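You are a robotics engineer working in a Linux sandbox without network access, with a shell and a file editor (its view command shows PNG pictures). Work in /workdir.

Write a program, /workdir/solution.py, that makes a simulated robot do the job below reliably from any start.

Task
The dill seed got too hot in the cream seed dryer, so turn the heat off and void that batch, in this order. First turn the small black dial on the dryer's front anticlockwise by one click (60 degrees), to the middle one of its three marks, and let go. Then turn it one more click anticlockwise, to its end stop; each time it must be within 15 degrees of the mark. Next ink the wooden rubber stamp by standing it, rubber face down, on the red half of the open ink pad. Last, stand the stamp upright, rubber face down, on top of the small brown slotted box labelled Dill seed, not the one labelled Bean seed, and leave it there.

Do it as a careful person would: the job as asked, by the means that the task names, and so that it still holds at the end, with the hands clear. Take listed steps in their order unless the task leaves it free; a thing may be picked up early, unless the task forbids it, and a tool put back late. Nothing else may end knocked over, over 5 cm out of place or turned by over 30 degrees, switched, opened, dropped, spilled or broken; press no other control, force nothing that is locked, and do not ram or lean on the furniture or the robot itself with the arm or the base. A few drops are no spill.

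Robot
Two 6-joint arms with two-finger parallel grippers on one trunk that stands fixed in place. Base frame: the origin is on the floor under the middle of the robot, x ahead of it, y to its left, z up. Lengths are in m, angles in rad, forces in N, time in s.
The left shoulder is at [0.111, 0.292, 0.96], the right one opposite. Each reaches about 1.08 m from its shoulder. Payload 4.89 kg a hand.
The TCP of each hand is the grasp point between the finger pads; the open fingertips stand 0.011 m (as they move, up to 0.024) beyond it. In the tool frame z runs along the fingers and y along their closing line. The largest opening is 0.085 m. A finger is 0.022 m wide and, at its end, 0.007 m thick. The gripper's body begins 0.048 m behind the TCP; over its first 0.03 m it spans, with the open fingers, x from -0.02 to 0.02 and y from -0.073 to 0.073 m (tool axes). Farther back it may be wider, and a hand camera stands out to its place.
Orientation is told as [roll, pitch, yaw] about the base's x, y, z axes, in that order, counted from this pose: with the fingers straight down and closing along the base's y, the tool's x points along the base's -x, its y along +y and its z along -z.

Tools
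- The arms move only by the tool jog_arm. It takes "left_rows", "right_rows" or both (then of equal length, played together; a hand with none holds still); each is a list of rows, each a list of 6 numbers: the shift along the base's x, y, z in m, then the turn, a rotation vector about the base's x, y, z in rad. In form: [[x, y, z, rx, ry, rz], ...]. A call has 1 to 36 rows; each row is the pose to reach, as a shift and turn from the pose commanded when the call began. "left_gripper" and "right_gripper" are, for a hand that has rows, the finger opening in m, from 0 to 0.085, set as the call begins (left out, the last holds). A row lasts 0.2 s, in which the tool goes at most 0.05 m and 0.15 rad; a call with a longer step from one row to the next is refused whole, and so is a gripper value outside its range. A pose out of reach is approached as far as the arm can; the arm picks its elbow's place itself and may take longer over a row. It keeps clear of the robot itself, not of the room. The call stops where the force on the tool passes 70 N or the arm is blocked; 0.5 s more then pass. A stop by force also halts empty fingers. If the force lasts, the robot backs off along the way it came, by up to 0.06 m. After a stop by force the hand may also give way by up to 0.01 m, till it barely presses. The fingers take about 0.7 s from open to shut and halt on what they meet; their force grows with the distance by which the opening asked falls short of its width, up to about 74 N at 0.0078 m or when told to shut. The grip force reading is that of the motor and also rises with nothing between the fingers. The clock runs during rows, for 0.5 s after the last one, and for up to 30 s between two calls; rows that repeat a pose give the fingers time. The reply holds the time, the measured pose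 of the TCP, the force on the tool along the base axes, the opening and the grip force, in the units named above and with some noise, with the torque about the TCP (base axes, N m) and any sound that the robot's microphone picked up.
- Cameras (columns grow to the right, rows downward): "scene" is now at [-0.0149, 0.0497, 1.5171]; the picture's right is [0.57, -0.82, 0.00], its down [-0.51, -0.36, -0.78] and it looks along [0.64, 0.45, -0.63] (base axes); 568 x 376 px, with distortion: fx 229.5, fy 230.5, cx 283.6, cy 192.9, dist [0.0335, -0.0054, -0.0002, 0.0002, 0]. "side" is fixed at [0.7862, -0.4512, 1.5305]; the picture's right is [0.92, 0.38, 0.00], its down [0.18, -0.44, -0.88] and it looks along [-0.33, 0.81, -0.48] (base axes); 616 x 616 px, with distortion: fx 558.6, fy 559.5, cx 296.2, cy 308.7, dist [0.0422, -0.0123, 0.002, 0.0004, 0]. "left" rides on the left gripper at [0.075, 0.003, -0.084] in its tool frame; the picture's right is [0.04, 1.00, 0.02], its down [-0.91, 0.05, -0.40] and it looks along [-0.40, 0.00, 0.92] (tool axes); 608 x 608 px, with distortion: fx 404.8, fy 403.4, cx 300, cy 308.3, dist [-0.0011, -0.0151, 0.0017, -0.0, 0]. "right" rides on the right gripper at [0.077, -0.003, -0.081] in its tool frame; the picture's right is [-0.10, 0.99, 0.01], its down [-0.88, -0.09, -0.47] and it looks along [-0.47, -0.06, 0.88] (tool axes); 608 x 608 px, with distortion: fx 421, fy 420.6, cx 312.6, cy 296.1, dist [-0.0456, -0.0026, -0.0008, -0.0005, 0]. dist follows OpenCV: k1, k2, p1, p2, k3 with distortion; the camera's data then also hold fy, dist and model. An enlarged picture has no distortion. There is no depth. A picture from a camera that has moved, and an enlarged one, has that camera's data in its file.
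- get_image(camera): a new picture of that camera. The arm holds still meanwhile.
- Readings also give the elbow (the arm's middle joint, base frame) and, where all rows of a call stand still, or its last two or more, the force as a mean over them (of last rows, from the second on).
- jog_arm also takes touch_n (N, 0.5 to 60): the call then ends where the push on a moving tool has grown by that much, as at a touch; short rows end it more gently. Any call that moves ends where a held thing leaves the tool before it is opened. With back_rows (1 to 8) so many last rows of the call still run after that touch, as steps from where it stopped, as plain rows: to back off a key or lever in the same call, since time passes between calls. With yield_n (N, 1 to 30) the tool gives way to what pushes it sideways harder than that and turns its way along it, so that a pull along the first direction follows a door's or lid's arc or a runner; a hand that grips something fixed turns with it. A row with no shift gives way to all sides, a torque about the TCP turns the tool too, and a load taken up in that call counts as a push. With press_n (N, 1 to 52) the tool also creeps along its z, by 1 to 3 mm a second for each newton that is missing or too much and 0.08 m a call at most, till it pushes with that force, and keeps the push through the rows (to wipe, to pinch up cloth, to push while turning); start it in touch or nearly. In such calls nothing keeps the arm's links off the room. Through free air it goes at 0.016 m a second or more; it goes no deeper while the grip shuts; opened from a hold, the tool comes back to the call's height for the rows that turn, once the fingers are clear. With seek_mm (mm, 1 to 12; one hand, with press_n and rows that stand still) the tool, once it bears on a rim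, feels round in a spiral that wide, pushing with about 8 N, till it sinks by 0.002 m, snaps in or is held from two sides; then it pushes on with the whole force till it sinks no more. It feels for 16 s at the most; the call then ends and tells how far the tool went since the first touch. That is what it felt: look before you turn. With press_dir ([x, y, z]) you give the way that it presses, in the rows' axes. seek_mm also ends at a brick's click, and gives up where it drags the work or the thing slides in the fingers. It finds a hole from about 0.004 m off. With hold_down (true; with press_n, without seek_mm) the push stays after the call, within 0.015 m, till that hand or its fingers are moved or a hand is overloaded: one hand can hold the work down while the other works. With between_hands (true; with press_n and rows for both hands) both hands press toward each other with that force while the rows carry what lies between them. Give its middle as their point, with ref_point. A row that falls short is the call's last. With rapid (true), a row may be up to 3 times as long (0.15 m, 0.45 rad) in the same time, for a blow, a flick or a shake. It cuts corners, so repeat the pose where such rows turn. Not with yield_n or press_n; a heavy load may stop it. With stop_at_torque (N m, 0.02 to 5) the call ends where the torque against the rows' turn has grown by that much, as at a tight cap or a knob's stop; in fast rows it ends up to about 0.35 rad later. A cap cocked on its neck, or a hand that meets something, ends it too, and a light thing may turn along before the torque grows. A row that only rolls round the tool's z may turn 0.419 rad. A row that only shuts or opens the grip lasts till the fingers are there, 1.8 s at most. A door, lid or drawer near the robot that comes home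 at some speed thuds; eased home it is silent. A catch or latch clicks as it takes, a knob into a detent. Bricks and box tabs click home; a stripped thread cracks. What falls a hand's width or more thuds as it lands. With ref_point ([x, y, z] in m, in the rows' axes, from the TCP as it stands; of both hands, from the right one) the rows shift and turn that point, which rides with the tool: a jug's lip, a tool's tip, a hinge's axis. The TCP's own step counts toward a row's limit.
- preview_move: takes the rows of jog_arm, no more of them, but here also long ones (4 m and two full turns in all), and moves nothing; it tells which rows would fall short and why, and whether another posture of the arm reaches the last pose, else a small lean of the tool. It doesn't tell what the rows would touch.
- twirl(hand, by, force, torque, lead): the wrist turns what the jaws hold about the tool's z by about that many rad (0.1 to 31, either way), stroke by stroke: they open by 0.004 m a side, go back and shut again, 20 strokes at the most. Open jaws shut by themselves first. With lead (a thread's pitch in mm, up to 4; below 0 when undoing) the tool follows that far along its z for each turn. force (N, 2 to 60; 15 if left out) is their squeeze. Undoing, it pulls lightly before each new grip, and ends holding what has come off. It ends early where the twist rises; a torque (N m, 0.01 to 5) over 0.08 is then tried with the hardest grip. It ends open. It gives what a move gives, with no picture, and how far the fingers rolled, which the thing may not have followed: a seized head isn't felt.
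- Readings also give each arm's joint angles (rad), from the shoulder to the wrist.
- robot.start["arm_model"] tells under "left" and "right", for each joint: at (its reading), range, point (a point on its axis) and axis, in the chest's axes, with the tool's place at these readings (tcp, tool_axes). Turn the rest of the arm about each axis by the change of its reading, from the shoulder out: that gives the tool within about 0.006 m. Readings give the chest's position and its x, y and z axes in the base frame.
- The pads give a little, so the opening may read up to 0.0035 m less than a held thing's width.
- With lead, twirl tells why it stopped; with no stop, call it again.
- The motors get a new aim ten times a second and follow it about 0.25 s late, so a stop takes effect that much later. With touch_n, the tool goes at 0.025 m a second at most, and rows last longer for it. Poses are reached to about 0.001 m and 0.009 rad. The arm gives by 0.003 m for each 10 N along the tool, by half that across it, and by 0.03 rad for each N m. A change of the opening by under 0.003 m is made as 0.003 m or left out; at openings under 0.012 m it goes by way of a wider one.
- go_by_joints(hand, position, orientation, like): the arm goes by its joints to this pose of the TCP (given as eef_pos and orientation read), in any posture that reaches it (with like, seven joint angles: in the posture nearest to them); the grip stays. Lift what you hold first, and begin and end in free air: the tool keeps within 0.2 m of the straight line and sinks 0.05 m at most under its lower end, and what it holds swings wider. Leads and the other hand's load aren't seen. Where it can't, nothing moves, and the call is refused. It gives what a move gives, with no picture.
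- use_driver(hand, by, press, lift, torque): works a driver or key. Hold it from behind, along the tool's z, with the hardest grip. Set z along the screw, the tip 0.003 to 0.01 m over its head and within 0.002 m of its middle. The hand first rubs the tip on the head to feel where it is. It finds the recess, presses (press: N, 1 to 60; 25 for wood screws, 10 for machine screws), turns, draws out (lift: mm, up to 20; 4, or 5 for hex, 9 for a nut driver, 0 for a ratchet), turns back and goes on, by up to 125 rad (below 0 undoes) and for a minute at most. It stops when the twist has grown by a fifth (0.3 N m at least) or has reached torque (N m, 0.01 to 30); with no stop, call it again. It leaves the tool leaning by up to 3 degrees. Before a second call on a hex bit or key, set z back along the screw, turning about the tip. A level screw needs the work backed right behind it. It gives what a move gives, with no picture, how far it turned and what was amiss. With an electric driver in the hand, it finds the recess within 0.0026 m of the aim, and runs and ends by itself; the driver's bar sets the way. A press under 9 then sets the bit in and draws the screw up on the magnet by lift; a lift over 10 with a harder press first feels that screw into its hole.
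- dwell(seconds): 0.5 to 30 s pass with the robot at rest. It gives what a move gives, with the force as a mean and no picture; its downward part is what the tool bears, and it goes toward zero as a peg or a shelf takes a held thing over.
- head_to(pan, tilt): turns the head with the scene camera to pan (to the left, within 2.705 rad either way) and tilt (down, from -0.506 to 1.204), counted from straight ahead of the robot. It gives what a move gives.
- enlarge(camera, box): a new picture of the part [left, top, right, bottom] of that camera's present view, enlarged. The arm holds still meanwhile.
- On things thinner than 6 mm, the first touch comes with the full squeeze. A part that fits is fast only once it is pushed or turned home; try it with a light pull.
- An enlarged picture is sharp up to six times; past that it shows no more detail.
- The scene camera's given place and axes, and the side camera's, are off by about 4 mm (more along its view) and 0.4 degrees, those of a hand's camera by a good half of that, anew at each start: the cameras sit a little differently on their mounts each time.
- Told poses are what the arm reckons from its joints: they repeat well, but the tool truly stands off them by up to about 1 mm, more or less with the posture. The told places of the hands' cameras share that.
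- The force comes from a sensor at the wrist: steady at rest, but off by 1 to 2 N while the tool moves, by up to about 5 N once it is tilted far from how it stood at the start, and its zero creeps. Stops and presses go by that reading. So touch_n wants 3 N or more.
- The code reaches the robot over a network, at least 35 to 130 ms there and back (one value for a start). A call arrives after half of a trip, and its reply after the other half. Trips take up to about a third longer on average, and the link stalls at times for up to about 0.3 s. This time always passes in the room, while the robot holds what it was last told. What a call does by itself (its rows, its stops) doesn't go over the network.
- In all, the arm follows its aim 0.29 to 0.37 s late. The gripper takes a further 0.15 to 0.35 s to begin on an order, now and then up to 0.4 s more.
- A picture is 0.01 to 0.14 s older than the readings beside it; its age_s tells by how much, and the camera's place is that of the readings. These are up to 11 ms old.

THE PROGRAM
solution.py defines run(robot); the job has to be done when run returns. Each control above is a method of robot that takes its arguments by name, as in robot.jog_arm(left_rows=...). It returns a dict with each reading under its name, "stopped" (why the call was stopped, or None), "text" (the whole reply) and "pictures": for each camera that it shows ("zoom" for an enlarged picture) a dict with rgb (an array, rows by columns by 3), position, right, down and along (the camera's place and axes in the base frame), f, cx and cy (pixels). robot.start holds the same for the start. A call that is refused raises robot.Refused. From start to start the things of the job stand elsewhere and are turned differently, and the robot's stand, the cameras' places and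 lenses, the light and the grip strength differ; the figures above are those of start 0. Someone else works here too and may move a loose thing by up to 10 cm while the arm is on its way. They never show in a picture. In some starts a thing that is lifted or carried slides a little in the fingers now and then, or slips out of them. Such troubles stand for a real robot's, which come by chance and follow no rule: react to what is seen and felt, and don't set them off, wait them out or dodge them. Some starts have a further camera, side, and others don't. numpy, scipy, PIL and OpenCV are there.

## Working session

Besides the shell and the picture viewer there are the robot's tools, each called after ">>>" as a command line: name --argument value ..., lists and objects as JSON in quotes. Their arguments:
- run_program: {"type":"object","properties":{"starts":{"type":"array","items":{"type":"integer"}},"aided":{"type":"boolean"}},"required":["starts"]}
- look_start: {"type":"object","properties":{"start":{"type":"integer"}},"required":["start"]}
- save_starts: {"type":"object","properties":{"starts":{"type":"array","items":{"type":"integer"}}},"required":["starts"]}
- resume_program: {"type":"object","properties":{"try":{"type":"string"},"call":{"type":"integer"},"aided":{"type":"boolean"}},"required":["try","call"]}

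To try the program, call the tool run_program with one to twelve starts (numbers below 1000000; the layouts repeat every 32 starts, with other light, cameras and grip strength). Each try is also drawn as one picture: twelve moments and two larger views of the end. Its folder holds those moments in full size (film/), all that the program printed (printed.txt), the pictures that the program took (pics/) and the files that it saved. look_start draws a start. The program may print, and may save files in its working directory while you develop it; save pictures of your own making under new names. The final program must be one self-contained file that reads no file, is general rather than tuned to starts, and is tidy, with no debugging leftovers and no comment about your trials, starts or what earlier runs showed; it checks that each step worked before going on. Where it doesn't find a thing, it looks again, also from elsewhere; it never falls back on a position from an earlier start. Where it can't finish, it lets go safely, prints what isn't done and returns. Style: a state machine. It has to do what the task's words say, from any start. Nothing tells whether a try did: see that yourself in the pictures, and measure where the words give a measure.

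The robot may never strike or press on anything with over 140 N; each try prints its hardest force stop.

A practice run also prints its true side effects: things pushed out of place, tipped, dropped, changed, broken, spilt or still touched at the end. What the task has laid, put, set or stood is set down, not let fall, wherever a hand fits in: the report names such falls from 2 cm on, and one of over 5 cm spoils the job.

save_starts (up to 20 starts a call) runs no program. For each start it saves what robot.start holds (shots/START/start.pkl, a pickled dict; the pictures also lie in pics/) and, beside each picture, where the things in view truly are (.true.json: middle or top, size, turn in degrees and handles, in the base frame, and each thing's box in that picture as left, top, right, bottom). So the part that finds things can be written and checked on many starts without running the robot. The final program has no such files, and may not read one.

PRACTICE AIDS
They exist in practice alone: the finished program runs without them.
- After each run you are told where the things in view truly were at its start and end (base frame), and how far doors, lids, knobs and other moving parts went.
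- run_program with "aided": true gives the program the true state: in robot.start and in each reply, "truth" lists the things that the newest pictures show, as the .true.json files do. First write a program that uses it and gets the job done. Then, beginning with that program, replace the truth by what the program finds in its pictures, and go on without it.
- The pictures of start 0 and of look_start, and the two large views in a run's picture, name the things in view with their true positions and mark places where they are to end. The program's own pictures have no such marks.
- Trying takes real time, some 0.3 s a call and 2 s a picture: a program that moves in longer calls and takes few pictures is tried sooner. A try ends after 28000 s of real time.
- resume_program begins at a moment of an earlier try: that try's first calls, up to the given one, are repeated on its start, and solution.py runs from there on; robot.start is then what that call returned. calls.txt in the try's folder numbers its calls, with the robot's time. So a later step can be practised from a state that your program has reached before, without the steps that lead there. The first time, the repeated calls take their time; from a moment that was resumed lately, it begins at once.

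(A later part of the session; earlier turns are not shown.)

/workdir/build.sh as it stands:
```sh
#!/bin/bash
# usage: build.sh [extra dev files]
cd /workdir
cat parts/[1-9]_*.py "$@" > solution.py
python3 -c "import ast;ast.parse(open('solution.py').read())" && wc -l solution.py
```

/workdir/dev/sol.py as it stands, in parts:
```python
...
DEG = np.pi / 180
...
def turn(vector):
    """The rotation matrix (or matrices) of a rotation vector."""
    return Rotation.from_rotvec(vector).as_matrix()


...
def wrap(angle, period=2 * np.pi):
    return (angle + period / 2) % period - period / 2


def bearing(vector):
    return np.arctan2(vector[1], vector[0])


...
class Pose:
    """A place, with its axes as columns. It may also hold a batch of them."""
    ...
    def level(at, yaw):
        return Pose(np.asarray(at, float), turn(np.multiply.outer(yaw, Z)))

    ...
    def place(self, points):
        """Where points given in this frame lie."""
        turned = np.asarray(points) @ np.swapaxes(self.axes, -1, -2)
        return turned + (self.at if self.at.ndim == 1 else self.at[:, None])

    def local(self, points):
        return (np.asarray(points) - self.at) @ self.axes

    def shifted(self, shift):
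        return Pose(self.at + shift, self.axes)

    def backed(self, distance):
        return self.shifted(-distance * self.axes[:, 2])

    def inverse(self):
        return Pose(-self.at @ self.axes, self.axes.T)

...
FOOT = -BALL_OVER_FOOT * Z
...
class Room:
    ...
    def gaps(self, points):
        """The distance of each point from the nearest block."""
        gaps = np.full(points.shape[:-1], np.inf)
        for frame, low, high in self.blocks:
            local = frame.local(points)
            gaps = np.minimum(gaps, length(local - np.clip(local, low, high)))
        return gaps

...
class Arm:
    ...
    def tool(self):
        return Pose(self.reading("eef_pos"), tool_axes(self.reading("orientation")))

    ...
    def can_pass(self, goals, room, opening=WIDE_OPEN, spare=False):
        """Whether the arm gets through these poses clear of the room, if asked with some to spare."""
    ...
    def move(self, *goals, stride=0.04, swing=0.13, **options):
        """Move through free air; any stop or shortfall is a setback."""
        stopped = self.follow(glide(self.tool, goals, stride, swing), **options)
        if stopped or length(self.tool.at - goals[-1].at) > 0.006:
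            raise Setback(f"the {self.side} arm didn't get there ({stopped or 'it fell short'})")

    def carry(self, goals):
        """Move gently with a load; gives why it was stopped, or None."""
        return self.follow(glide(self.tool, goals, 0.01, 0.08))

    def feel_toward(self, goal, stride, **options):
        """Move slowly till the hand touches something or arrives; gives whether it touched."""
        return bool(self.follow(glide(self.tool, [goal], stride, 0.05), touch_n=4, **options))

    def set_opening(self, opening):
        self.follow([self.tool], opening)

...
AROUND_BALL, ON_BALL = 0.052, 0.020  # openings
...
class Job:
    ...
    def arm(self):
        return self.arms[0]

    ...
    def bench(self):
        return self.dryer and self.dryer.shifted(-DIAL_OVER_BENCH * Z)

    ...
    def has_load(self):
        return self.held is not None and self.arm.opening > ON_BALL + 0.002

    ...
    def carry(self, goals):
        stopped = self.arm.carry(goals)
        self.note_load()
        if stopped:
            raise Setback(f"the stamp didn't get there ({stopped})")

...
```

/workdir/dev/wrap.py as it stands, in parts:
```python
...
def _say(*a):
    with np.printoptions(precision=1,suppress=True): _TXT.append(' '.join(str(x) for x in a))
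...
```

```bash
cd /workdir && cat dev/wrap.py dev/drop.py dev/moved.py dev/ed.py dev/t_common.py; ls runs
```

```text
# ---- development wrapper
import pickle as _pk, time as _tm, builtins as _bi, traceback as _tb
_LOG=[];_TXT=[];_TRUTH={}
def _say(*a):
    with np.printoptions(precision=1,suppress=True): _TXT.append(' '.join(str(x) for x in a))
def print(*a): _say('>>',*a)
def _true(name):
    return _TRUTH.get(name)
def _ball():
    st=_true('rubber stamp')
    if st is None: return None,None
    b=np.array(st['handles'][0]); return b+0.0015*unit(b-st['centre']),st
def _stamp_err(p):
    b,st=_ball()
    if b is None: return f'at {np.round(p.at,3).tolist()} tilt {p.tilt/DEG:.0f} yaw {p.yaw/DEG:.0f}'
    return f"err {np.round((p.at-b)*1000,1).tolist()} tilt {p.tilt/DEG:.0f}/{st['tilt']} dyaw {wrap(p.yaw/DEG-st['yaw'],180):.0f}"
class _Rob:
    def __init__(s,r): s._r=r; s.start=r.start; s.Refused=r.Refused; _LOG.append(('start',None,r.start,None)); s._note(r.start)
    def _note(s,out):
        if out.get('pictures'): _TRUTH.pop('rubber stamp',None)
        for t in (out.get('truth') or [])[::-1]:
            if not (t['name']=='seed drying box' and _JOB[0] and _JOB[0].dryer and length(_JOB[0].bench.local(t['centre'])[:2]-[-0.086,-0.325])<0.02): _TRUTH[t['name']]=t
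    def __getattr__(s,n):
        def f(**k):
            k=_HOOK(s._r,n,k) or k
            out=getattr(s._r,n)(**k); s._note(out)
            _LOG.append((n,k,out,_STATE[0]))
            if out.get('stopped'): _say('   stop:',out['stopped'][:90])
            if 'heard' in out.get('text',''): _say('   ',[l for l in out['text'].split('\n') if 'heard' in l][0][:80])
            return out
        return f
_STATE=[None];_JOB=[None]
def _HOOK(r,n,k): return None
def _trace(name,fmt):
    f=globals()[name]
    def g(*a,**k):
        t=_tm.process_time(); out=f(*a,**k)
        try: _say('   ',name,f'#{len(_LOG)-1}',fmt(out,*a),f'{_tm.process_time()-t:.1f}s')
        except Exception as e: _say('   ',name,'?',repr(e))
        return out
    globals()[name]=g
def _dry(p):
    d=_true('seed dryer heat dial')
    if p is None or d is None: return ''
    return np.round(Pose.level(d['pivot'],bearing(d['axis'])).local(p.at)*1000,1).tolist()
def _top(p,pat):
    t=_true('ink pad' if pat is PAD else 'seed drying box')
    if t is None: return np.round(p.at,3).tolist()
    return np.round((p.at-(np.array(t['top']) if pat is PAD else np.array(t['centre'])+0.015*Z))*1000).astype(int).tolist()
_trace('find_panel',lambda o,*a:(round(float(o[1]),2),_dry(o[0])))
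_trace('fit_dial',lambda o,*a:(round(float(o[1]),2),_dry(o[0])))
_trace('read_dial',lambda o,*a:(round(o[0]/DEG),round(float(o[1]),2),(_true('seed dryer heat dial') or {}).get('now')))
_trace('find_tops',lambda o,pat,*a:('pad' if pat is PAD else 'box',[(round(float(s),2),_top(p,pat)) for p,s in o]))
_trace('camera_offset',lambda o,*a:(np.round(o[0]*1000,1).tolist(),round(float(o[1]),2)))
_trace('read_label',lambda o,*a:o)
_trace('find_stamp',lambda o,*a:(round(float(o[1]),2),_stamp_err(o[0])))
_trace('slide_in',lambda o,v,e:('SLID' if o else 'steady',_stamp_err(_JOB[0].arm.tool@(o or e))))
_trace('plan_pick',lambda o,*a:o and (o[0].side,np.round(lean_and_twist(o[1].axes)/DEG).tolist()))
def _state(name):
    f=getattr(Job,name)
    def g(self,*a):
        _STATE[0]=name; _JOB[0]=self
        _say(name.upper(),f'#{len(_LOG)-1}',self.arm.side,'t',self.arm.readings['clock'],'op',self.arm.opening,self.arm.reading('finger_force'),'F',self.arm.reading('ft_force'))
        return f(self,*a)
    setattr(Job,name,g)
for _s in State:
    if _s is not State.END: _state(_s.name.lower())
def _meth(name,fmt):
    f=getattr(Job,name)
    def g(self,*a):
        out=f(self,*a); _say('   ',name,f'#{len(_LOG)-1}',fmt(self,out)); return out
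    setattr(Job,name,g)
_LAST={}
for _n in('fit_stamp','best_of'):
    def _mk(n):
        f=globals()[n]
        def g(*a,**k):
            _LAST[n]=f(*a,**k); return _LAST[n]
        globals()[n]=g
    _mk(_n)
_meth('spot_target',lambda j,o:(bool(o),round(float(_LAST['best_of'][1]),2),_top(j.target,PAD if j.inking else BOX)))
_meth('stamp_in_place',lambda j,o:(bool(o),round(float(_LAST['fit_stamp'][1]),2),_stamp_err(_LAST['fit_stamp'][0])))
_run=run
def run(robot):
    try: _run(_Rob(robot))
    except Exception: _say('>> CRASH',_tb.format_exc()[-700:])
    finally:
        open('trace.txt','w').write('\n'.join(_TXT)+'\n')
        for _,_,out,_ in _LOG:
            for p in (out.get('pictures') or {}).values():
                if 'rgb' in p: p['jpg']=cv2.imencode('.png',np.asarray(p.pop('rgb')))[1]
        _pk.dump(_LOG,open('log.pkl','wb'))
        _bi.print('\n'.join(t[3:] for t in _TXT if t.startswith('>>') and not t.startswith('>> Done'))[-500:],f'cpu {_tm.process_time():.0f}')


# ---- development: drop the stamp once, from a tilted hand, to practise the recovery
_rng=np.random.default_rng(); _LEG=[int(_rng.integers(1,5))]
_carry=Job.check_hover
def _hover(self):
    _LEG[0]-=1
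    if _LEG[0]==0 and self.has_load():
        t=self.arm.tool
        for _ in range(40):
            a=_rng.uniform(0,6.28); p=Pose(t.at+0.004*Z,turn(np.array([np.cos(a),np.sin(a),0])*_rng.uniform(0.7,0.95))@t.axes)
            if self.arm.can_pass([p],self.room,0.05): break
        _say('>> DROP',self.todo[0].name,'dir',round(a/DEG))
        self.arm.move(p); self.arm.set_opening(0.05); self.arm.move(p.backed(0.03)); self.arm.move(t.shifted(0.04*Z),opening=ON_BALL)
    return _carry(self)
Job.check_hover=_hover
Job.MOST_SETBACKS=3


# ---- development: spoil the belief about where things are, once each, to practise finding them again
_rng=np.random.default_rng(); _DONE=set()
def _elsewhere(job,pose,clear):
    for _ in range(300):
        a=_rng.uniform(0,6.28); d=_rng.uniform(0.02,0.1); p=Pose.level(pose.at+d*np.array([np.cos(a),np.sin(a),0]),pose.yaw+_rng.uniform(-.4,.4))
        others=[t for t in [*job.tops.values(),*job.other_boxes] if t is not pose]
        if -0.15<job.bench.local(p.at)[0]<0.02 and all(length((p.at-t.at)[:2])>clear for t in others):
            _say('>> MOVED',round(d*1000)); return p
    return pose
_pick=Job.pick_stamp; _car=Job.carry_stamp
def _p(self):
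    if 'stamp' not in _DONE: _DONE.add('stamp'); self.stamp=_elsewhere(self,self.stamp,0.07)
    return _pick(self)
def _c(self):
    if self.todo[0] not in _DONE: _DONE.add(self.todo[0]); self.tops[self.todo[0]]=_elsewhere(self,self.target,0.1)
    return _car(self)
Job.pick_stamp=_p; Job.carry_stamp=_c; Job.MOST_SETBACKS=4
G,V,S,A,P,J=['/workdir/parts/'+n for n in('1_geometry.py','2_vision.py','3_stamp.py','4_arm.py','5_plan.py','6_job.py')]
def sub(p,a,b):
    s=open(p).read(); assert s.count(a)==1,(p,a,s.count(a)); open(p,'w').write(s.replace(a,b))
def span(p,a,b,new):
    s=open(p).read(); i=s.index(a); j=s.index(b,i) if b else len(s); open(p,'w').write(s[:i]+new+s[j:]); return s[i:j]
import sys,pickle,glob,time,json
sys.path.insert(0,'/workdir/dev')
src=''.join(open(f).read() for f in sorted(glob.glob('/workdir/parts/[1-9]_*.py')))
open('/workdir/dev/sol.py','w').write(src)
from sol import *
import base
np.set_printoptions(precision=1,suppress=True,linewidth=200)
def T(tr,n): return [t for t in tr if n in t['name']]
def true_dryer(tr):
    d=T(tr,'dial')[0]; return Pose.level(d['pivot'],bearing(d['axis']))
def loadlog(run):
    out=[];last=None
    for tag,cam,p,tr,r in pickle.load(open(run+'/log.pkl','rb')):
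        r=r or last; last=r
        v=View(p); tool=None
        if cam in('left','right'):
            tool=Pose(*base.pose(r,cam)); hide_fingers(v,tool,r[cam+'_opening'])
        out.append((tag,v,tr,tool))
    return out
OLD=sorted(glob.glob('/workdir/runs/00[34]_*'))

def overlay(v,poses,size=400,reach=0.06,centre=None):
    p0=poses[0]; c=p0.place([0,0,-0.028]) if centre is None else centre
    r=reach/length(c-v.camera.at)*v.focal[0]; o=v.project(c)-r; k=size/(2*r)
    im=cv2.warpAffine((np.clip(v.rgb*(0.6+0.4*v.open[...,None])*1.15,0,1)*255).astype(np.uint8),np.array([[k,0,-k*o[0]],[0,k,-k*o[1]]],float),(size,size),flags=cv2.INTER_CUBIC)
    for p,col in zip(poses,[(0,255,0),(0,80,255),(255,0,255)]):
        pts,tg,w=stamp_outline(p.local(v.camera.at)[None])
        for u,ww in zip((v.project(p.place(pts[0]))-o)*k,w[0]):
            if ww>0.05: cv2.circle(im,(int(round(u[0]*8)),int(round(u[1]*8))),10 if ww>0.5 else 6,col,-1,cv2.LINE_AA,3)
    return im
def sheet(ims,out,cols=4):
    ims=list(ims)
    while len(ims)%cols: ims.append(np.zeros_like(ims[0]))
    cv2.imwrite(out,np.vstack([np.hstack(ims[i:i+cols]) for i in range(0,len(ims),cols)])[...,::-1])
class Shot: pass
def shots(run):
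    out={};last=None;tr={}
    for i,(n,k,r,state) in enumerate(pickle.load(open((run if '/' in run else '/workdir/runs/'+run)+'/log.pkl','rb'))):
        if 'left_eef_pos' in r: last=r
        now={}
        for t in (r.get('truth') or [])[::-1]: tr[t['name']]=now[t['name']]=t
        if n in('get_image','enlarge'):
            p=list(r['pictures'].values())[0]; p['rgb']=cv2.imdecode(p['jpg'],1)
            s=Shot(); s.i=i; s.pic=p; s.cam=k['camera']; s.zoom=n=='enlarge'; s.state=state; s.truth=dict(tr); s.now=now; s.tool=None; s.r=last
            if s.cam!='scene':
                s.tool=Pose(np.array(last[s.cam+'_eef_pos']),tool_axes(last[s.cam+'_orientation'])); s.opening=last[s.cam+'_opening']
            out[i]=s
    return out
def view(s):
    v=View(s.pic)
    if s.tool: hide_fingers(v,s.tool,s.opening)
    return v
def tstamp(s):
    st=s.truth['rubber stamp']; ball=np.array(st['handles'][0]); ax=unit(ball-st['centre'])
    if st['tilt']<2: return Pose.level(ball+0.0015*Z,st['yaw']*DEG)
    z=turn(unit(np.cross(Z,ax))*st['tilt']*DEG)@Z; x=turn(st['yaw']*DEG*Z)@X; x=unit(x-z*(x@z))
    return Pose(ball+0.0015*ax,np.column_stack([x,np.cross(z,x),z]))
def tbox(s): b=s.truth['seed drying box']; return Pose.level(np.array(b['centre'])+0.015*Z,b['yaw']*DEG)
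def tpad(s): b=s.truth['ink pad']; return Pose.level(b['top'],b['yaw']*DEG)
def tdryer(s): return true_dryer(list(s.truth.values()))
def topview(v,p,half=0.075,size=400):
    a=np.linspace(-half,half,size); c,o=v.colours(p.place(lattice(a,a[::-1],0)[:,:,0].transpose(1,0,2)))
    return (np.clip(c*(0.55+0.45*o[...,None])*1.1,0,1)*255).astype(np.uint8)
def small(v,size=400): return cv2.resize((v.rgb*255).astype(np.uint8),(size,size),interpolation=cv2.INTER_AREA)
002_start14
002_start2
003_start14
003_start16
003_start5
004_start0
004_start1
004_start2
004_start3
004_start4
004_start6
004_start7
004_start8
004_start9
005_start0
005_start4
005_start5
006_start1
006_start11
006_start34
006_start35
006_start38
006_start39
006_start40
006_start41
006_start42
006_start44
006_start45
006_start46
007_start1
007_start10
007_start15
007_start17
007_start18
007_start19
007_start38
007_start44
008_start32
008_start36
008_start37
008_start47
008_start48
008_start49
009_start105
009_start17
009_start33
009_start4
009_start47
009_start48
009_start68
009_start71
009_start77
009_start83
010_start48
010_start66
010_start69
010_start71
010_start72
010_start76
```

```bash
cd /workdir && cat > dev/drop.py <<'EOF'


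# ---- development: tip the stamp over once, on the bench, to practise the recovery
_rng=np.random.default_rng(); _ONCE=[1]
_carry=Job.carry_stamp
def _tip(self):
    if _ONCE and self.has_load():
        _ONCE.pop(); t=self.arm.tool; st=self.stamp; best=None
        for _ in range(400):
            yaw=st.yaw+_rng.uniform(-1.2,1.2); s=_rng.choice([-1,1])
            foot=Pose.level(st.place(FOOT)+np.append(_rng.uniform(-0.04,0.04,2),0),yaw)
            lie=foot.place([[0,-s*0.08,0.016],[0,-s*0.05,0.016],[0.03,-s*0.02,0.016],[-0.03,-s*0.02,0.016],[0.03,s*0.015,0.016],[-0.03,s*0.015,0.016]])
            r=self.room; r.blocks=r.blocks[1:]
            if r.gaps(lie-0.01*Z).min()<0.02 or self.bench.local(lie)[:,0].min()<-0.14: continue
            ax=turn(s*0.66*foot.axes[:,0])@foot.axes
            p=Pose(foot.at+0.013*Z-ax@FOOT,ax)@self.held.inverse()
            if self.arm.can_pass([t.shifted(0.04*Z),p.shifted(0.04*Z),p,p.backed(0.05)],self.room,0.06): best=p; break
        if best is None: _say('>> NO DROP'); return _carry(self)
        _say('>> TIP dir',round(wrap(bearing(ax[:,2])-self.bench.yaw)/DEG))
        self.arm.carry([t.shifted(0.04*Z),p.shifted(0.04*Z),p]); self.arm.feel_toward(p.shifted(-0.01*Z),0.0015)
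        self.arm.set_opening(0.06); self.arm.move(self.arm.tool.backed(0.05),stride=0.01); self.arm.move(t.shifted(0.05*Z),opening=ON_BALL)
    return _carry(self)
Job.carry_stamp=_tip
Job.MOST_SETBACKS=4
EOF
./build.sh dev/wrap.py dev/drop.py
```

```text
1517 solution.py
```

>>> run_program --starts '[64,67,70,74,78,79]' --aided true

```text
start 64: the program ran to its end; ended at 376 s after 132 calls; force stops 0; side effects: none; picture: runs/011_start64/film.png
truly, at the start (base frame, m): seed dryer heat dial middle [0.318, 0.793, 1.112], turned to 60.0 degrees (shut -60.0, open 60.0); rubber stamp middle [0.62, 0.302, 0.899], turned -43.0 degrees; ink pad top [0.745, 0.149, 0.874], turned -39.0 degrees; seed drying box middle [0.631, 0.423, 0.875], turned 79.0 degrees; seed dryer start key middle [0.46, 0.646, 1.112], slid to -0.0 (shut 0.0, open 0.003)
truly, at the end (base frame, m): seed dryer heat dial middle [0.318, 0.793, 1.112], turned to -59.8 degrees (shut -60.0, open 60.0); rubber stamp middle [0.63, 0.422, 0.929], turned -99.0 degrees; ink pad top [0.745, 0.149, 0.874], turned -39.0 degrees; seed drying box middle [0.631, 0.423, 0.875], turned 79.0 degrees; seed dryer start key middle [0.46, 0.646, 1.112], slid to -0.0 (shut 0.0, open 0.003); seed dryer door middle [0.401, 0.724, 0.972], turned to 0.0 degrees (shut 0.0, open 100.0); seed dryer middle [0.5, 0.818, 1.002], turned -47.0 degrees; seed drying box middle [0.481, 0.502, 0.875], turned -47.0 degrees
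truly, parts that move: seed dryer heat dial turns from -60 (shut) to 60 (open) degrees: 60 at the start, -59.8 to 60 on the way, -59.8 at the end; seed dryer start key slides from 0 (shut) to 3 (open) mm: -0 at the start, -0 to -0 on the way, -0 at the end; seed dryer door turns from 0 (shut) to 100 (open) degrees: 0 at the start, 0 to 0 on the way, 0 at the end; disc polisher start key slides from 0 (shut) to 3 (open) mm: -0 at the start, -0 to -0 on the way, -0 at the end; disc polisher lid turns from 0 (shut) to 95 (open) degrees: -0 at the start, -0 to -0 on the way, -0 at the end; tape eraser erase key slides from 0 (shut) to 3 (open) mm: -0 at the start, -0 to -0 on the way, -0 at the end; badge press arm turns from 0 (shut) to 32 (open) degrees: -0 at the start, -0 to -0 on the way, -0 at the end
TIP dir -41
Setback in CARRY_STAMP: the stamp has slipped out of the fingers
The stamp has slid in the fingers.
The stamp has slid in the fingers.
The job is done. cpu 161

start 67: the program ran to its end; ended at 392 s after 145 calls; force stops 0; side effects: none; picture: runs/011_start67/film.png
truly, at the start (base frame, m): seed dryer heat dial middle [0.736, 0.337, 1.106], turned to 60.0 degrees (shut -60.0, open 60.0); rubber stamp middle [0.726, -0.213, 0.893], turned 90.0 degrees; ink pad top [0.707, -0.415, 0.868], turned -16.0 degrees; seed drying box middle [0.722, -0.108, 0.869], turned -15.0 degrees; seed dryer start key middle [0.763, 0.133, 1.106], slid to -0.0 (shut 0.0, open 0.003)
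truly, at the end (base frame, m): seed dryer heat dial middle [0.736, 0.337, 1.106], turned to -60.0 degrees (shut -60.0, open 60.0); rubber stamp middle [0.723, -0.108, 0.923], turned 166.0 degrees; ink pad top [0.707, -0.415, 0.868], turned -16.0 degrees; seed drying box middle [0.722, -0.108, 0.869], turned -15.0 degrees
truly, parts that move: seed dryer heat dial turns from -60 (shut) to 60 (open) degrees: 60 at the start, -60 to 60 on the way, -60 at the end; seed dryer start key slides from 0 (shut) to 3 (open) mm: -0 at the start, -0 to -0 on the way, -0 at the end; seed dryer door turns from 0 (shut) to 100 (open) degrees: 0 at the start, 0 to 0 on the way, 0 at the end; disc polisher start key slides from 0 (shut) to 3 (open) mm: -0 at the start, -0 to -0 on the way, -0 at the end; disc polisher lid turns from 0 (shut) to 95 (open) degrees: -0 at the start, -0 to -0 on the way, -0 at the end; tape eraser erase key slides from 0 (shut) to 3 (open) mm: -0 at the start, -0 to -0 on the way, -0 at the end; badge press arm turns from 0 (shut) to 32 (open) degrees: -0 at the start, -0 to -0 on the way, -0 at the end
TIP dir -55
Setback in CARRY_STAMP: the stamp has slipped out of the fingers
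The job is done. cpu 156

start 70: the program ran to its end; ended at 423 s after 157 calls; force stops 0; side effects: none; picture: runs/011_start70/film.png
truly, at the start (base frame, m): seed dryer heat dial middle [0.768, -0.246, 1.113], turned to 60.0 degrees (shut -60.0, open 60.0); rubber stamp middle [0.292, -0.598, 0.9], turned -31.0 degrees; ink pad top [0.194, -0.758, 0.875], turned -61.0 degrees; seed drying box middle [0.406, -0.542, 0.876], turned 60.0 degrees
truly, at the end (base frame, m): seed dryer heat dial middle [0.768, -0.246, 1.113], turned to -60.0 degrees (shut -60.0, open 60.0); rubber stamp middle [0.407, -0.542, 0.93], turned -123.0 degrees; ink pad top [0.176, -0.781, 0.875], turned -59.0 degrees; seed drying box middle [0.406, -0.542, 0.876], turned 60.0 degrees; seed dryer start key middle [0.628, -0.396, 1.113], slid to -0.0 (shut 0.0, open 0.003); disc polisher start key middle [0.499, -0.649, 0.903], slid to -0.0 (shut 0.0, open 0.003)
truly, parts that move: seed dryer heat dial turns from -60 (shut) to 60 (open) degrees: 60 at the start, -60 to 60 on the way, -60 at the end; seed dryer start key slides from 0 (shut) to 3 (open) mm: -0 at the start, -0 to -0 on the way, -0 at the end; disc polisher start key slides from 0 (shut) to 3 (open) mm: -0 at the start, -0 to -0 on the way, -0 at the end; seed dryer door turns from 0 (shut) to 100 (open) degrees: 0 at the start, 0 to 0 on the way, 0 at the end; disc polisher lid turns from 0 (shut) to 95 (open) degrees: -0 at the start, -0 to -0 on the way, -0 at the end; tape eraser erase key slides from 0 (shut) to 3 (open) mm: -0 at the start, -0 to -0 on the way, -0 at the end; badge press arm turns from 0 (shut) to 32 (open) degrees: -0 at the start, -0 to -0 on the way, -0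 at the end
TIP dir -93
Setback in CARRY_STAMP: the stamp has slipped out of the fingers
Setback in STAND_STAMP: the stamp didn't come to rest on the top
The job is done. cpu 164

start 74: the program ran to its end; ended at 466 s after 167 calls; force stops 0; side effects: none; picture: runs/011_start74/film.png
truly, at the start (base frame, m): seed dryer heat dial middle [0.771, 0.428, 1.119], turned to 60.0 degrees (shut -60.0, open 60.0); rubber stamp middle [0.692, -0.159, 0.906], turned -96.0 degrees; ink pad top [0.721, -0.241, 0.881], turned -166.0 degrees; seed drying box middle [0.698, -0.044, 0.882], turned -140.0 degrees
truly, at the end (base frame, m): seed dryer heat dial middle [0.771, 0.428, 1.119], turned to -59.6 degrees (shut -60.0, open 60.0); rubber stamp middle [0.698, -0.045, 0.936], turned 39.0 degrees; ink pad top [0.72, -0.242, 0.881], turned -166.0 degrees; seed drying box middle [0.699, -0.044, 0.882], turned -140.0 degrees
truly, parts that move: seed dryer heat dial turns from -60 (shut) to 60 (open) degrees: 60 at the start, -59.6 to 60 on the way, -59.6 at the end; seed dryer start key slides from 0 (shut) to 3 (open) mm: -0 at the start, -0 to -0 on the way, -0 at the end; seed dryer door turns from 0 (shut) to 100 (open) degrees: 0 at the start, 0 to 0 on the way, 0 at the end; disc polisher start key slides from 0 (shut) to 3 (open) mm: -0 at the start, -0 to -0 on the way, -0 at the end; disc polisher lid turns from 0 (shut) to 95 (open) degrees: -0 at the start, -0 to -0 on the way, -0 at the end; tape eraser erase key slides from 0 (shut) to 3 (open) mm: -0 at the start, -0 to -0 on the way, -0 at the end; badge press arm turns from 0 (shut) to 32 (open) degrees: -0 at the start, -0 to -0 on the way, -0 at the end
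TIP dir -44
Setback in CARRY_STAMP: the stamp has slipped out of the fingers
Setback in PICK_STAMP: the fingers met something on the way round the ball
The job is done. cpu 150

start 78: the program ran to its end; ended at 243 s after 89 calls; force stops 0; side effects: none; picture: runs/011_start78/film.png
truly, at the start (base frame, m): seed dryer heat dial middle [0.711, 0.339, 1.117], turned to 60.0 degrees (shut -60.0, open 60.0); rubber stamp middle [0.563, -0.221, 0.904], turned -103.0 degrees; ink pad top [0.729, -0.362, 0.879], turned 86.0 degrees; seed drying box middle [0.685, -0.182, 0.88], turned -178.0 degrees; seed dryer start key middle [0.718, 0.134, 1.117], slid to -0.0 (shut 0.0, open 0.003)
truly, at the end (base frame, m): seed dryer heat dial middle [0.711, 0.339, 1.117], turned to -60.0 degrees (shut -60.0, open 60.0); rubber stamp middle [0.684, -0.183, 0.934], turned -179.0 degrees; ink pad top [0.729, -0.362, 0.879], turned 86.0 degrees; seed drying box middle [0.685, -0.182, 0.88], turned -178.0 degrees
truly, parts that move: seed dryer heat dial turns from -60 (shut) to 60 (open) degrees: 60 at the start, -60 to 60 on the way, -60 at the end; seed dryer start key slides from 0 (shut) to 3 (open) mm: -0 at the start, -0 to -0 on the way, -0 at the end; seed dryer door turns from 0 (shut) to 100 (open) degrees: 0 at the start, 0 to 0 on the way, 0 at the end; disc polisher start key slides from 0 (shut) to 3 (open) mm: -0 at the start, -0 to -0 on the way, -0 at the end; disc polisher lid turns from 0 (shut) to 95 (open) degrees: -0 at the start, -0 to -0 on the way, -0 at the end; tape eraser erase key slides from 0 (shut) to 3 (open) mm: -0 at the start, -0 to -0 on the way, -0 at the end; badge press arm turns from 0 (shut) to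 32 (open) degrees: -0 at the start, -0 to -0 on the way, -0 at the end
NO DROP
The job is done. cpu 98

start 79: the program ran to its end; ended at 382 s after 136 calls; force stops 0; side effects: none; picture: runs/011_start79/film.png
truly, at the start (base frame, m): seed dryer heat dial middle [0.837, 0.319, 1.108], turned to 60.0 degrees (shut -60.0, open 60.0); rubber stamp middle [0.676, -0.247, 0.895], turned 100.0 degrees; ink pad top [0.683, -0.401, 0.87], turned 58.0 degrees; seed drying box middle [0.714, -0.118, 0.871], turned -107.0 degrees
truly, at the end (base frame, m): seed dryer heat dial middle [0.837, 0.319, 1.108], turned to -59.6 degrees (shut -60.0, open 60.0); rubber stamp middle [0.713, -0.118, 0.925], turned 74.0 degrees; ink pad top [0.683, -0.401, 0.87], turned 58.0 degrees; seed drying box middle [0.714, -0.118, 0.871], turned -107.0 degrees
truly, parts that move: seed dryer heat dial turns from -60 (shut) to 60 (open) degrees: 60 at the start, -59.6 to 60 on the way, -59.6 at the end; seed dryer start key slides from 0 (shut) to 3 (open) mm: -0 at the start, -0 to -0 on the way, -0 at the end; seed dryer door turns from 0 (shut) to 100 (open) degrees: 0 at the start, 0 to 0 on the way, 0 at the end; disc polisher start key slides from 0 (shut) to 3 (open) mm: -0 at the start, -0 to -0 on the way, -0 at the end; disc polisher lid turns from 0 (shut) to 95 (open) degrees: -0 at the start, -0 to -0 on the way, -0 at the end; tape eraser erase key slides from 0 (shut) to 3 (open) mm: -0 at the start, -0 to -0 on the way, -0 at the end; badge press arm turns from 0 (shut) to 32 (open) degrees: -0 at the start, -0 to -0 on the way, -0 at the end
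TIP dir 77
Setback in CARRY_STAMP: the stamp has slipped out of the fingers
The job is done. cpu 160
```

```bash
cd /workdir && for s in 70 74; do echo "=== $s"; sed -n '/TIP/,$p' runs/011_start$s/trace.txt | cut -c1-170; done
```

```text
=== 70
>> TIP dir -93
   stop: stopped in row 6 (right hand): the force on the tool changed by as much as was asked; the 
CARRY_STAMP #55 right t 137.4 op 0.0195 0.1 F [ 0.9 -1.  -0.4]
>> Setback in CARRY_STAMP: the stamp has slipped out of the fingers
RECOVER #56 right t 141.1 op 0.0195 0.0 F [1. 0. 0.]
WITHDRAW #56 right t 141.1 op 0.0195 0.0 F [1. 0. 0.]
SURVEY_BENCH #60 right t 149.5 op 0.0851 0.1 F [ 0.  -0.1 -0.1]
    find_stamp #66 (0.63, 'err [-0.0, 1.8, 0.4] tilt 89/89 dyaw -1') 12.7s
    find_tops #66 ('pad', [(0.91, [-2, -1, -1])]) 9.4s
    find_tops #66 ('box', [(0.96, [77, 119, -1]), (0.95, [-1, 0, -1])]) 12.4s
READ_LABELS #66 right t 156.6 op 0.0851 0.2 F [ 0.2  0.  -0.2]
    read_label #69 Bean 0.0s
    read_label #72 Dill 0.0s
CHECK_STAMP #72 right t 191.9 op 0.0851 0.0 F [ 1.1 -0.3  0.1]
    find_stamp #78 (0.61, 'err [1.3, 1.8, -1.0] tilt 88/89 dyaw -1') 3.4s
PICK_STAMP #78 right t 200.3 op 0.0851 0.0 F [ 0.2  0.9 -0.7]
    plan_pick #78 ('right', [19.0, -19.0, 45.0]) 0.1s
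    stamp_in_place #80 (True, 0.66, 'err [1.7, 2.2, 0.2] tilt 88/89 dyaw -1')
    stamp_in_place #82 (True, 0.66, 'err [1.5, 1.7, 1.3] tilt 87/89 dyaw -2')
CARRY_STAMP #83 right t 214.2 op 0.0312 76.2 F [ 0.   0.1 -1.5]
CHECK_LOAD #85 right t 223.6 op 0.0296 76.3 F [ 3.  -1.9 -1. ]
    slide_in #86 ('steady', 'err [-17.2, 1.3, -11.8] tilt 0/67 dyaw -7') 0.8s
FIND_TARGET #86 right t 223.6 op 0.0296 76.3 F [ 3.  -1.9 -1. ]
STAND_STAMP #86 right t 223.6 op 0.0296 76.3 F [ 3.  -1.9 -1. ]
    find_tops #90 ('pad', []) 1.3s
    spot_target #90 (False, -0.0, [14, 21, -1])
>> Setback in STAND_STAMP: the stamp didn't come to rest on the top
RECOVER #90 right t 235.2 op 0.0296 75.5 F [ 2.4 -1.7 -0.9]
WITHDRAW #90 right t 235.2 op 0.0296 75.5 F [ 2.4 -1.7 -0.9]
   stop: stopped in row 20 (right hand): the held thing left the tool; the commanded pose is now th
SURVEY_BENCH #95 right t 249.8 op 0.0851 0.0 F [ 0.9 -0.3  0.3]
    find_stamp #101 (0.62, 'err [-1.4, 1.1, 0.0] tilt 2/0 dyaw 0') 7.7s
    find_tops #101 ('pad', [(0.9, [-1, -1, -1])]) 9.2s
    find_tops #101 ('box', [(0.96, [77, 119, -1]), (0.95, [-1, 0, -1])]) 11.3s
READ_LABELS #101 right t 256.8 op 0.0851 0.2 F [ 0.9  0.7 -0.1]
    read_label #104 Bean 0.0s
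    read_label #107 Dill 0.0s
CHECK_STAMP #107 right t 290.3 op 0.0851 0.1 F [1.4 0.  0.1]
    find_stamp #113 (0.65, 'err [-0.7, -0.6, -1.6] tilt 1/0 dyaw 1') 7.7s
PICK_STAMP #113 right t 299.4 op 0.0851 0.0 F [ 1.1  0.1 -0.3]
    plan_pick #113 ('right', [0.0, -0.0, -53.0]) 0.5s
    stamp_in_place #115 (True, 0.74, 'err [-0.3, 0.2, -1.5] tilt 0/0 dyaw 1')
    stamp_in_place #117 (True, 0.67, 'err [0.0, -0.4, -1.9] tilt 0/0 dyaw 1')
CARRY_STAMP #118 right t 317.5 op 0.0312 74.5 F [ 1.2 -0.6  3.9]
CHECK_LOAD #119 right t 321.2 op 0.0312 74.4 F [1.3 0.1 0.2]
    slide_in #120 ('steady', 'err [-0.3, 0.6, -2.5] tilt 1/1 dyaw 0') 0.7s
FIND_TARGET #120 right t 321.2 op 0.0312 74.4 F [1.3 0.1 0.2]
    find_tops #121 ('pad', [(0.8, [0, 0, -1])]) 1.2s
    spot_target #121 (True, 0.79, [0, 0, -1])
STAND_STAMP #121 right t 321.2 op 0.0312 74.4 F [1.3 0.1 0.2]
   stop: stopped in row 25 (right hand): the force on the tool changed by as much as was asked; the
    find_tops #124 ('pad', []) 1.3s
    spot_target #124 (True, 0.7, [0, 1, -1])
CHECK_STAMP #126 right t 335.9 op 0.052 0.0 F [ 1.9 -0.3 -0.4]
    find_stamp #132 (0.67, 'err [-0.1, 0.2, -0.6] tilt 1/0 dyaw 1') 10.2s
    find_tops #132 ('pad', [(0.75, [-1, 1, -1])]) 3.8s
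    spot_target #132 (True, 0.75, [-1, 1, -1])
>> Done: ink the stamp on the pad.
PICK_STAMP #132 right t 343.5 op 0.0851 0.1 F [ 0.8  0.3 -0.7]
    plan_pick #132 ('right', [0.0, -0.0, -13.0]) 0.5s
    stamp_in_place #134 (True, 0.62, 'err [-1.6, -0.3, 0.9] tilt 0/0 dyaw 1')
    stamp_in_place #136 (True, 0.71, 'err [-0.2, -0.4, -2.0] tilt 0/0 dyaw 1')
CARRY_STAMP #137 right t 366.8 op 0.0307 73.6 F [ 0.6 -0.6  1.6]
CHECK_LOAD #138 right t 371.1 op 0.0307 72.5 F [ 0.7 -1.2 -0.4]
    slide_in #139 ('steady', 'err [0.0, 0.2, -1.3] tilt 0/0 dyaw 1') 0.6s
CARRY_STAMP #139 right t 371.1 op 0.0307 72.5 F [ 0.7 -1.2 -0.4]
CHECK_LOAD #140 right t 375.5 op 0.0307 72.6 F [ 0.7 -1.3  0. ]
    slide_in #141 ('steady', 'err [0.5, -0.2, -0.8] tilt 0/0 dyaw 1') 0.7s
CARRY_STAMP #141 right t 375.5 op 0.0307 72.6 F [ 0.7 -1.3  0. ]
CHECK_LOAD #142 right t 380.0 op 0.0307 72.0 F [ 0.2 -0.7 -0.2]
    slide_in #143 ('steady', 'err [0.3, -0.3, -2.8] tilt 0/4 dyaw 2') 0.7s
FIND_TARGET #143 right t 380.0 op 0.0307 72.0 F [ 0.2 -0.7 -0.2]
    find_tops #144 ('box', [(0.93, [79, 120, -1]), (0.85, [-1, 0, -1])]) 1.9s
    spot_target #144 (True, 0.85, [-1, 0, -1])
STAND_STAMP #144 right t 380.0 op 0.0307 72.0 F [ 0.2 -0.7 -0.2]
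   stop: stopped in row 13 (right hand): the force on the tool changed by as much as was asked; the
    find_tops #147 ('box', [(0.92, [79, 120, -1]), (0.8, [-1, 0, -1])]) 1.7s
    spot_target #147 (True, 0.8, [-1, 0, -1])
CHECK_STAMP #149 right t 393.9 op 0.0528 0.1 F [ 1.1 -0.6 -0.1]
    find_stamp #155 (0.51, 'err [-0.3, -0.1, -1.8] tilt 3/0 dyaw 1') 11.3s
    find_tops #155 ('box', [(0.96, [78, 120, -1]), (0.87, [-1, 0, -1])]) 5.4s
    spot_target #155 (True, 0.87, [-1, 0, -1])
>> Done: stand the stamp on the Dill seed box.
WITHDRAW #155 right t 402.1 op 0.0851 0.0 F [ 1.3  0.4 -1.3]
>> The job is done.
=== 74
>> TIP dir -44
   stop: stopped in row 7 (right hand): the force on the tool changed by as much as was asked; the 
CARRY_STAMP #55 right t 143.1 op 0.0203 0.1 F [0.2 0.2 0.2]
>> Setback in CARRY_STAMP: the stamp has slipped out of the fingers
RECOVER #56 right t 148.4 op 0.0203 0.1 F [-0.1  0.8  0. ]
WITHDRAW #56 right t 148.4 op 0.0203 0.1 F [-0.1  0.8  0. ]
SURVEY_BENCH #60 right t 158.0 op 0.0851 0.0 F [-0.1  0.6 -0.1]
    find_stamp #66 (0.67, 'err [-1.5, -0.1, -1.7] tilt 88/89 dyaw 0') 5.3s
    find_tops #66 ('pad', [(0.91, [-1, -1, -1])]) 10.2s
    find_tops #66 ('box', [(0.96, [0, -2, -1]), (0.95, [3, 144, -1])]) 12.8s
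READ_LABELS #66 right t 167.2 op 0.0851 0.1 F [-0.4  0.4 -0.3]
    read_label #69 Dill 0.0s
    read_label #72 Bean 0.0s
CHECK_STAMP #72 right t 200.9 op 0.0851 0.0 F [-0.2  0.1 -0.1]
    find_stamp #78 (0.74, 'err [-1.9, 1.4, -1.2] tilt 86/89 dyaw -1') 3.4s
PICK_STAMP #78 right t 210.0 op 0.0851 0.0 F [-0.2  0.9 -0.1]
    plan_pick #78 ('right', [5.0, 10.0, 152.0]) 0.3s
    stamp_in_place #80 (True, 0.69, 'err [-2.5, 1.8, -2.1] tilt 86/89 dyaw -1')
   stop: stopped in row 14 (right hand): the force on the tool changed by as much as was asked; the
>> Setback in PICK_STAMP: the fingers met something on the way round the ball
RECOVER #81 right t 223.0 op 0.0524 0.1 F [0.5 0.4 2.1]
WITHDRAW #81 right t 223.0 op 0.0524 0.1 F [0.5 0.4 2.1]
SURVEY_BENCH #85 right t 234.4 op 0.0851 0.0 F [0.2 0.6 0.3]
    find_stamp #91 (0.67, 'err [-1.4, -0.0, -2.0] tilt 87/89 dyaw -1') 5.3s
    find_tops #91 ('pad', [(0.91, [-1, -1, -1])]) 9.6s
    find_tops #91 ('box', [(0.96, [0, -2, -1]), (0.95, [3, 144, -1])]) 11.9s
READ_LABELS #91 right t 243.7 op 0.0851 0.0 F [-0.4  0.5  0. ]
    read_label #94 Dill 0.0s
    read_label #97 Bean 0.0s
CHECK_STAMP #97 right t 275.8 op 0.0851 0.0 F [-0.2  0.2 -0.2]
    find_stamp #103 (0.74, 'err [-1.6, 1.2, -1.6] tilt 88/89 dyaw -1') 3.3s
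PICK_STAMP #103 right t 284.6 op 0.0851 0.0 F [-0.5  0.8 -0.5]
    plan_pick #103 ('right', [6.0, 11.0, 152.0]) 0.2s
    stamp_in_place #105 (True, 0.68, 'err [-2.7, 1.9, -2.4] tilt 86/89 dyaw -1')
   stop: stopped in row 14 (right hand): the force on the tool changed by as much as was asked; the
    stamp_in_place #108 (True, 0.68, 'err [-2.2, 1.8, -1.5] tilt 87/89 dyaw -1')
CARRY_STAMP #109 right t 301.1 op 0.0311 33.4 F [0.8 0.4 0.3]
CHECK_LOAD #113 right t 327.7 op 0.0311 33.7 F [-0.6  3.4 -1.9]
    slide_in #114 ('steady', 'err [-0.0, -1.2, -2.2] tilt 0/1 dyaw 0') 0.8s
FIND_TARGET #114 right t 327.7 op 0.0311 33.7 F [-0.6  3.4 -1.9]
STAND_STAMP #114 right t 327.7 op 0.0311 33.7 F [-0.6  3.4 -1.9]
   stop: stopped in row 26 (right hand): the force on the tool changed by as much as was asked; the
    find_tops #117 ('pad', []) 1.1s
    spot_target #117 (False, 0.0, [-1, -1, -1])
CHECK_STAMP #119 right t 341.1 op 0.0524 0.1 F [-0.6  3.2 -1.7]
    find_stamp #125 (0.67, 'err [-0.3, 0.0, -1.4] tilt 0/0 dyaw 0') 3.2s
    find_tops #125 ('pad', [(0.79, [-1, -1, -1])]) 3.8s
    spot_target #125 (True, 0.79, [-1, -1, -1])
PICK_STAMP #125 right t 354.3 op 0.0851 0.0 F [-0.6  0.9 -0.4]
    plan_pick #125 ('right', [0.0, -0.0, -32.0]) 0.6s
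    stamp_in_place #127 (True, 0.65, 'err [-0.8, 0.9, -1.0] tilt 1/0 dyaw 1')
    stamp_in_place #129 (True, 0.67, 'err [-0.2, 0.3, -3.2] tilt 1/0 dyaw 0')
CARRY_STAMP #130 right t 372.0 op 0.0311 33.2 F [0.1 0.3 1.1]
CHECK_LOAD #131 right t 376.9 op 0.0311 33.1 F [ 0.   0.  -0.7]
    slide_in #132 ('steady', 'err [-0.4, 1.4, -1.0] tilt 0/1 dyaw 0') 0.6s
FIND_TARGET #132 right t 376.9 op 0.0311 33.1 F [ 0.   0.  -0.7]
    find_tops #133 ('pad', []) 1.2s
    spot_target #133 (True, 0.73, [-1, -1, -1])
STAND_STAMP #133 right t 376.9 op 0.0311 33.1 F [ 0.   0.  -0.7]
   stop: stopped in row 24 (right hand): the force on the tool changed by as much as was asked; the
    find_tops #136 ('pad', [(0.76, [-1, 0, -1])]) 1.2s
    spot_target #136 (True, 0.76, [-1, 0, -1])
CHECK_STAMP #138 right t 391.3 op 0.0524 0.1 F [-0.2  0.2  0. ]
    find_stamp #144 (0.68, 'err [-0.8, -0.3, -3.1] tilt 0/0 dyaw 0') 7.1s
    find_tops #144 ('pad', [(0.78, [-2, -1, -1])]) 3.5s
    spot_target #144 (True, 0.78, [-2, -1, -1])
>> Done: ink the stamp on the pad.
PICK_STAMP #144 right t 399.6 op 0.0851 0.1 F [-0.4  1.  -0.2]
    plan_pick #144 ('right', [0.0, -0.0, -17.0]) 0.5s
    stamp_in_place #146 (True, 0.63, 'err [-0.5, -0.2, -3.7] tilt 0/0 dyaw -1')
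    stamp_in_place #148 (True, 0.66, 'err [0.0, 0.2, -4.4] tilt 1/0 dyaw -1')
CARRY_STAMP #149 right t 420.5 op 0.0304 32.1 F [-0.1  0.   0.9]
CHECK_LOAD #150 right t 424.8 op 0.0311 32.5 F [ 0.   0.  -0.1]
    slide_in #151 ('steady', 'err [-0.4, -0.1, -3.0] tilt 0/0 dyaw 0') 0.7s
CARRY_STAMP #151 right t 424.8 op 0.0311 32.5 F [ 0.   0.  -0.1]
CHECK_LOAD #152 right t 428.8 op 0.0304 32.4 F [-0.2  0.  -0.4]
    slide_in #153 ('steady', 'err [0.1, -0.1, -2.6] tilt 0/0 dyaw -0') 0.8s
FIND_TARGET #153 right t 428.8 op 0.0304 32.4 F [-0.2  0.  -0.4]
    find_tops #154 ('box', [(0.92, [3, 144, -1]), (0.84, [-1, 0, -1])]) 1.8s
    spot_target #154 (True, 0.84, [-1, 0, -1])
STAND_STAMP #154 right t 428.8 op 0.0304 32.4 F [-0.2  0.  -0.4]
   stop: stopped in row 16 (right hand): the force on the tool changed by as much as was asked; the
    find_tops #157 ('box', [(0.89, [1, 144, -1]), (0.84, [-2, 0, -1])]) 1.7s
    spot_target #157 (True, 0.84, [-2, 0, -1])
CHECK_STAMP #159 right t 442.6 op 0.052 0.0 F [ 0.2  0.1 -0.2]
    find_stamp #165 (0.58, 'err [-0.1, -0.4, -1.7] tilt 1/0 dyaw 0') 4.9s
    find_tops #165 ('box', [(0.96, [2, 144, -1]), (0.84, [-1, 0, -1])]) 5.2s
    spot_target #165 (True, 0.84, [-1, 0, -1])
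>> Done: stand the stamp on the Dill seed box.
WITHDRAW #165 right t 450.4 op 0.0851 0.1 F [ 0.1  0.5 -0.3]
>> The job is done.
```

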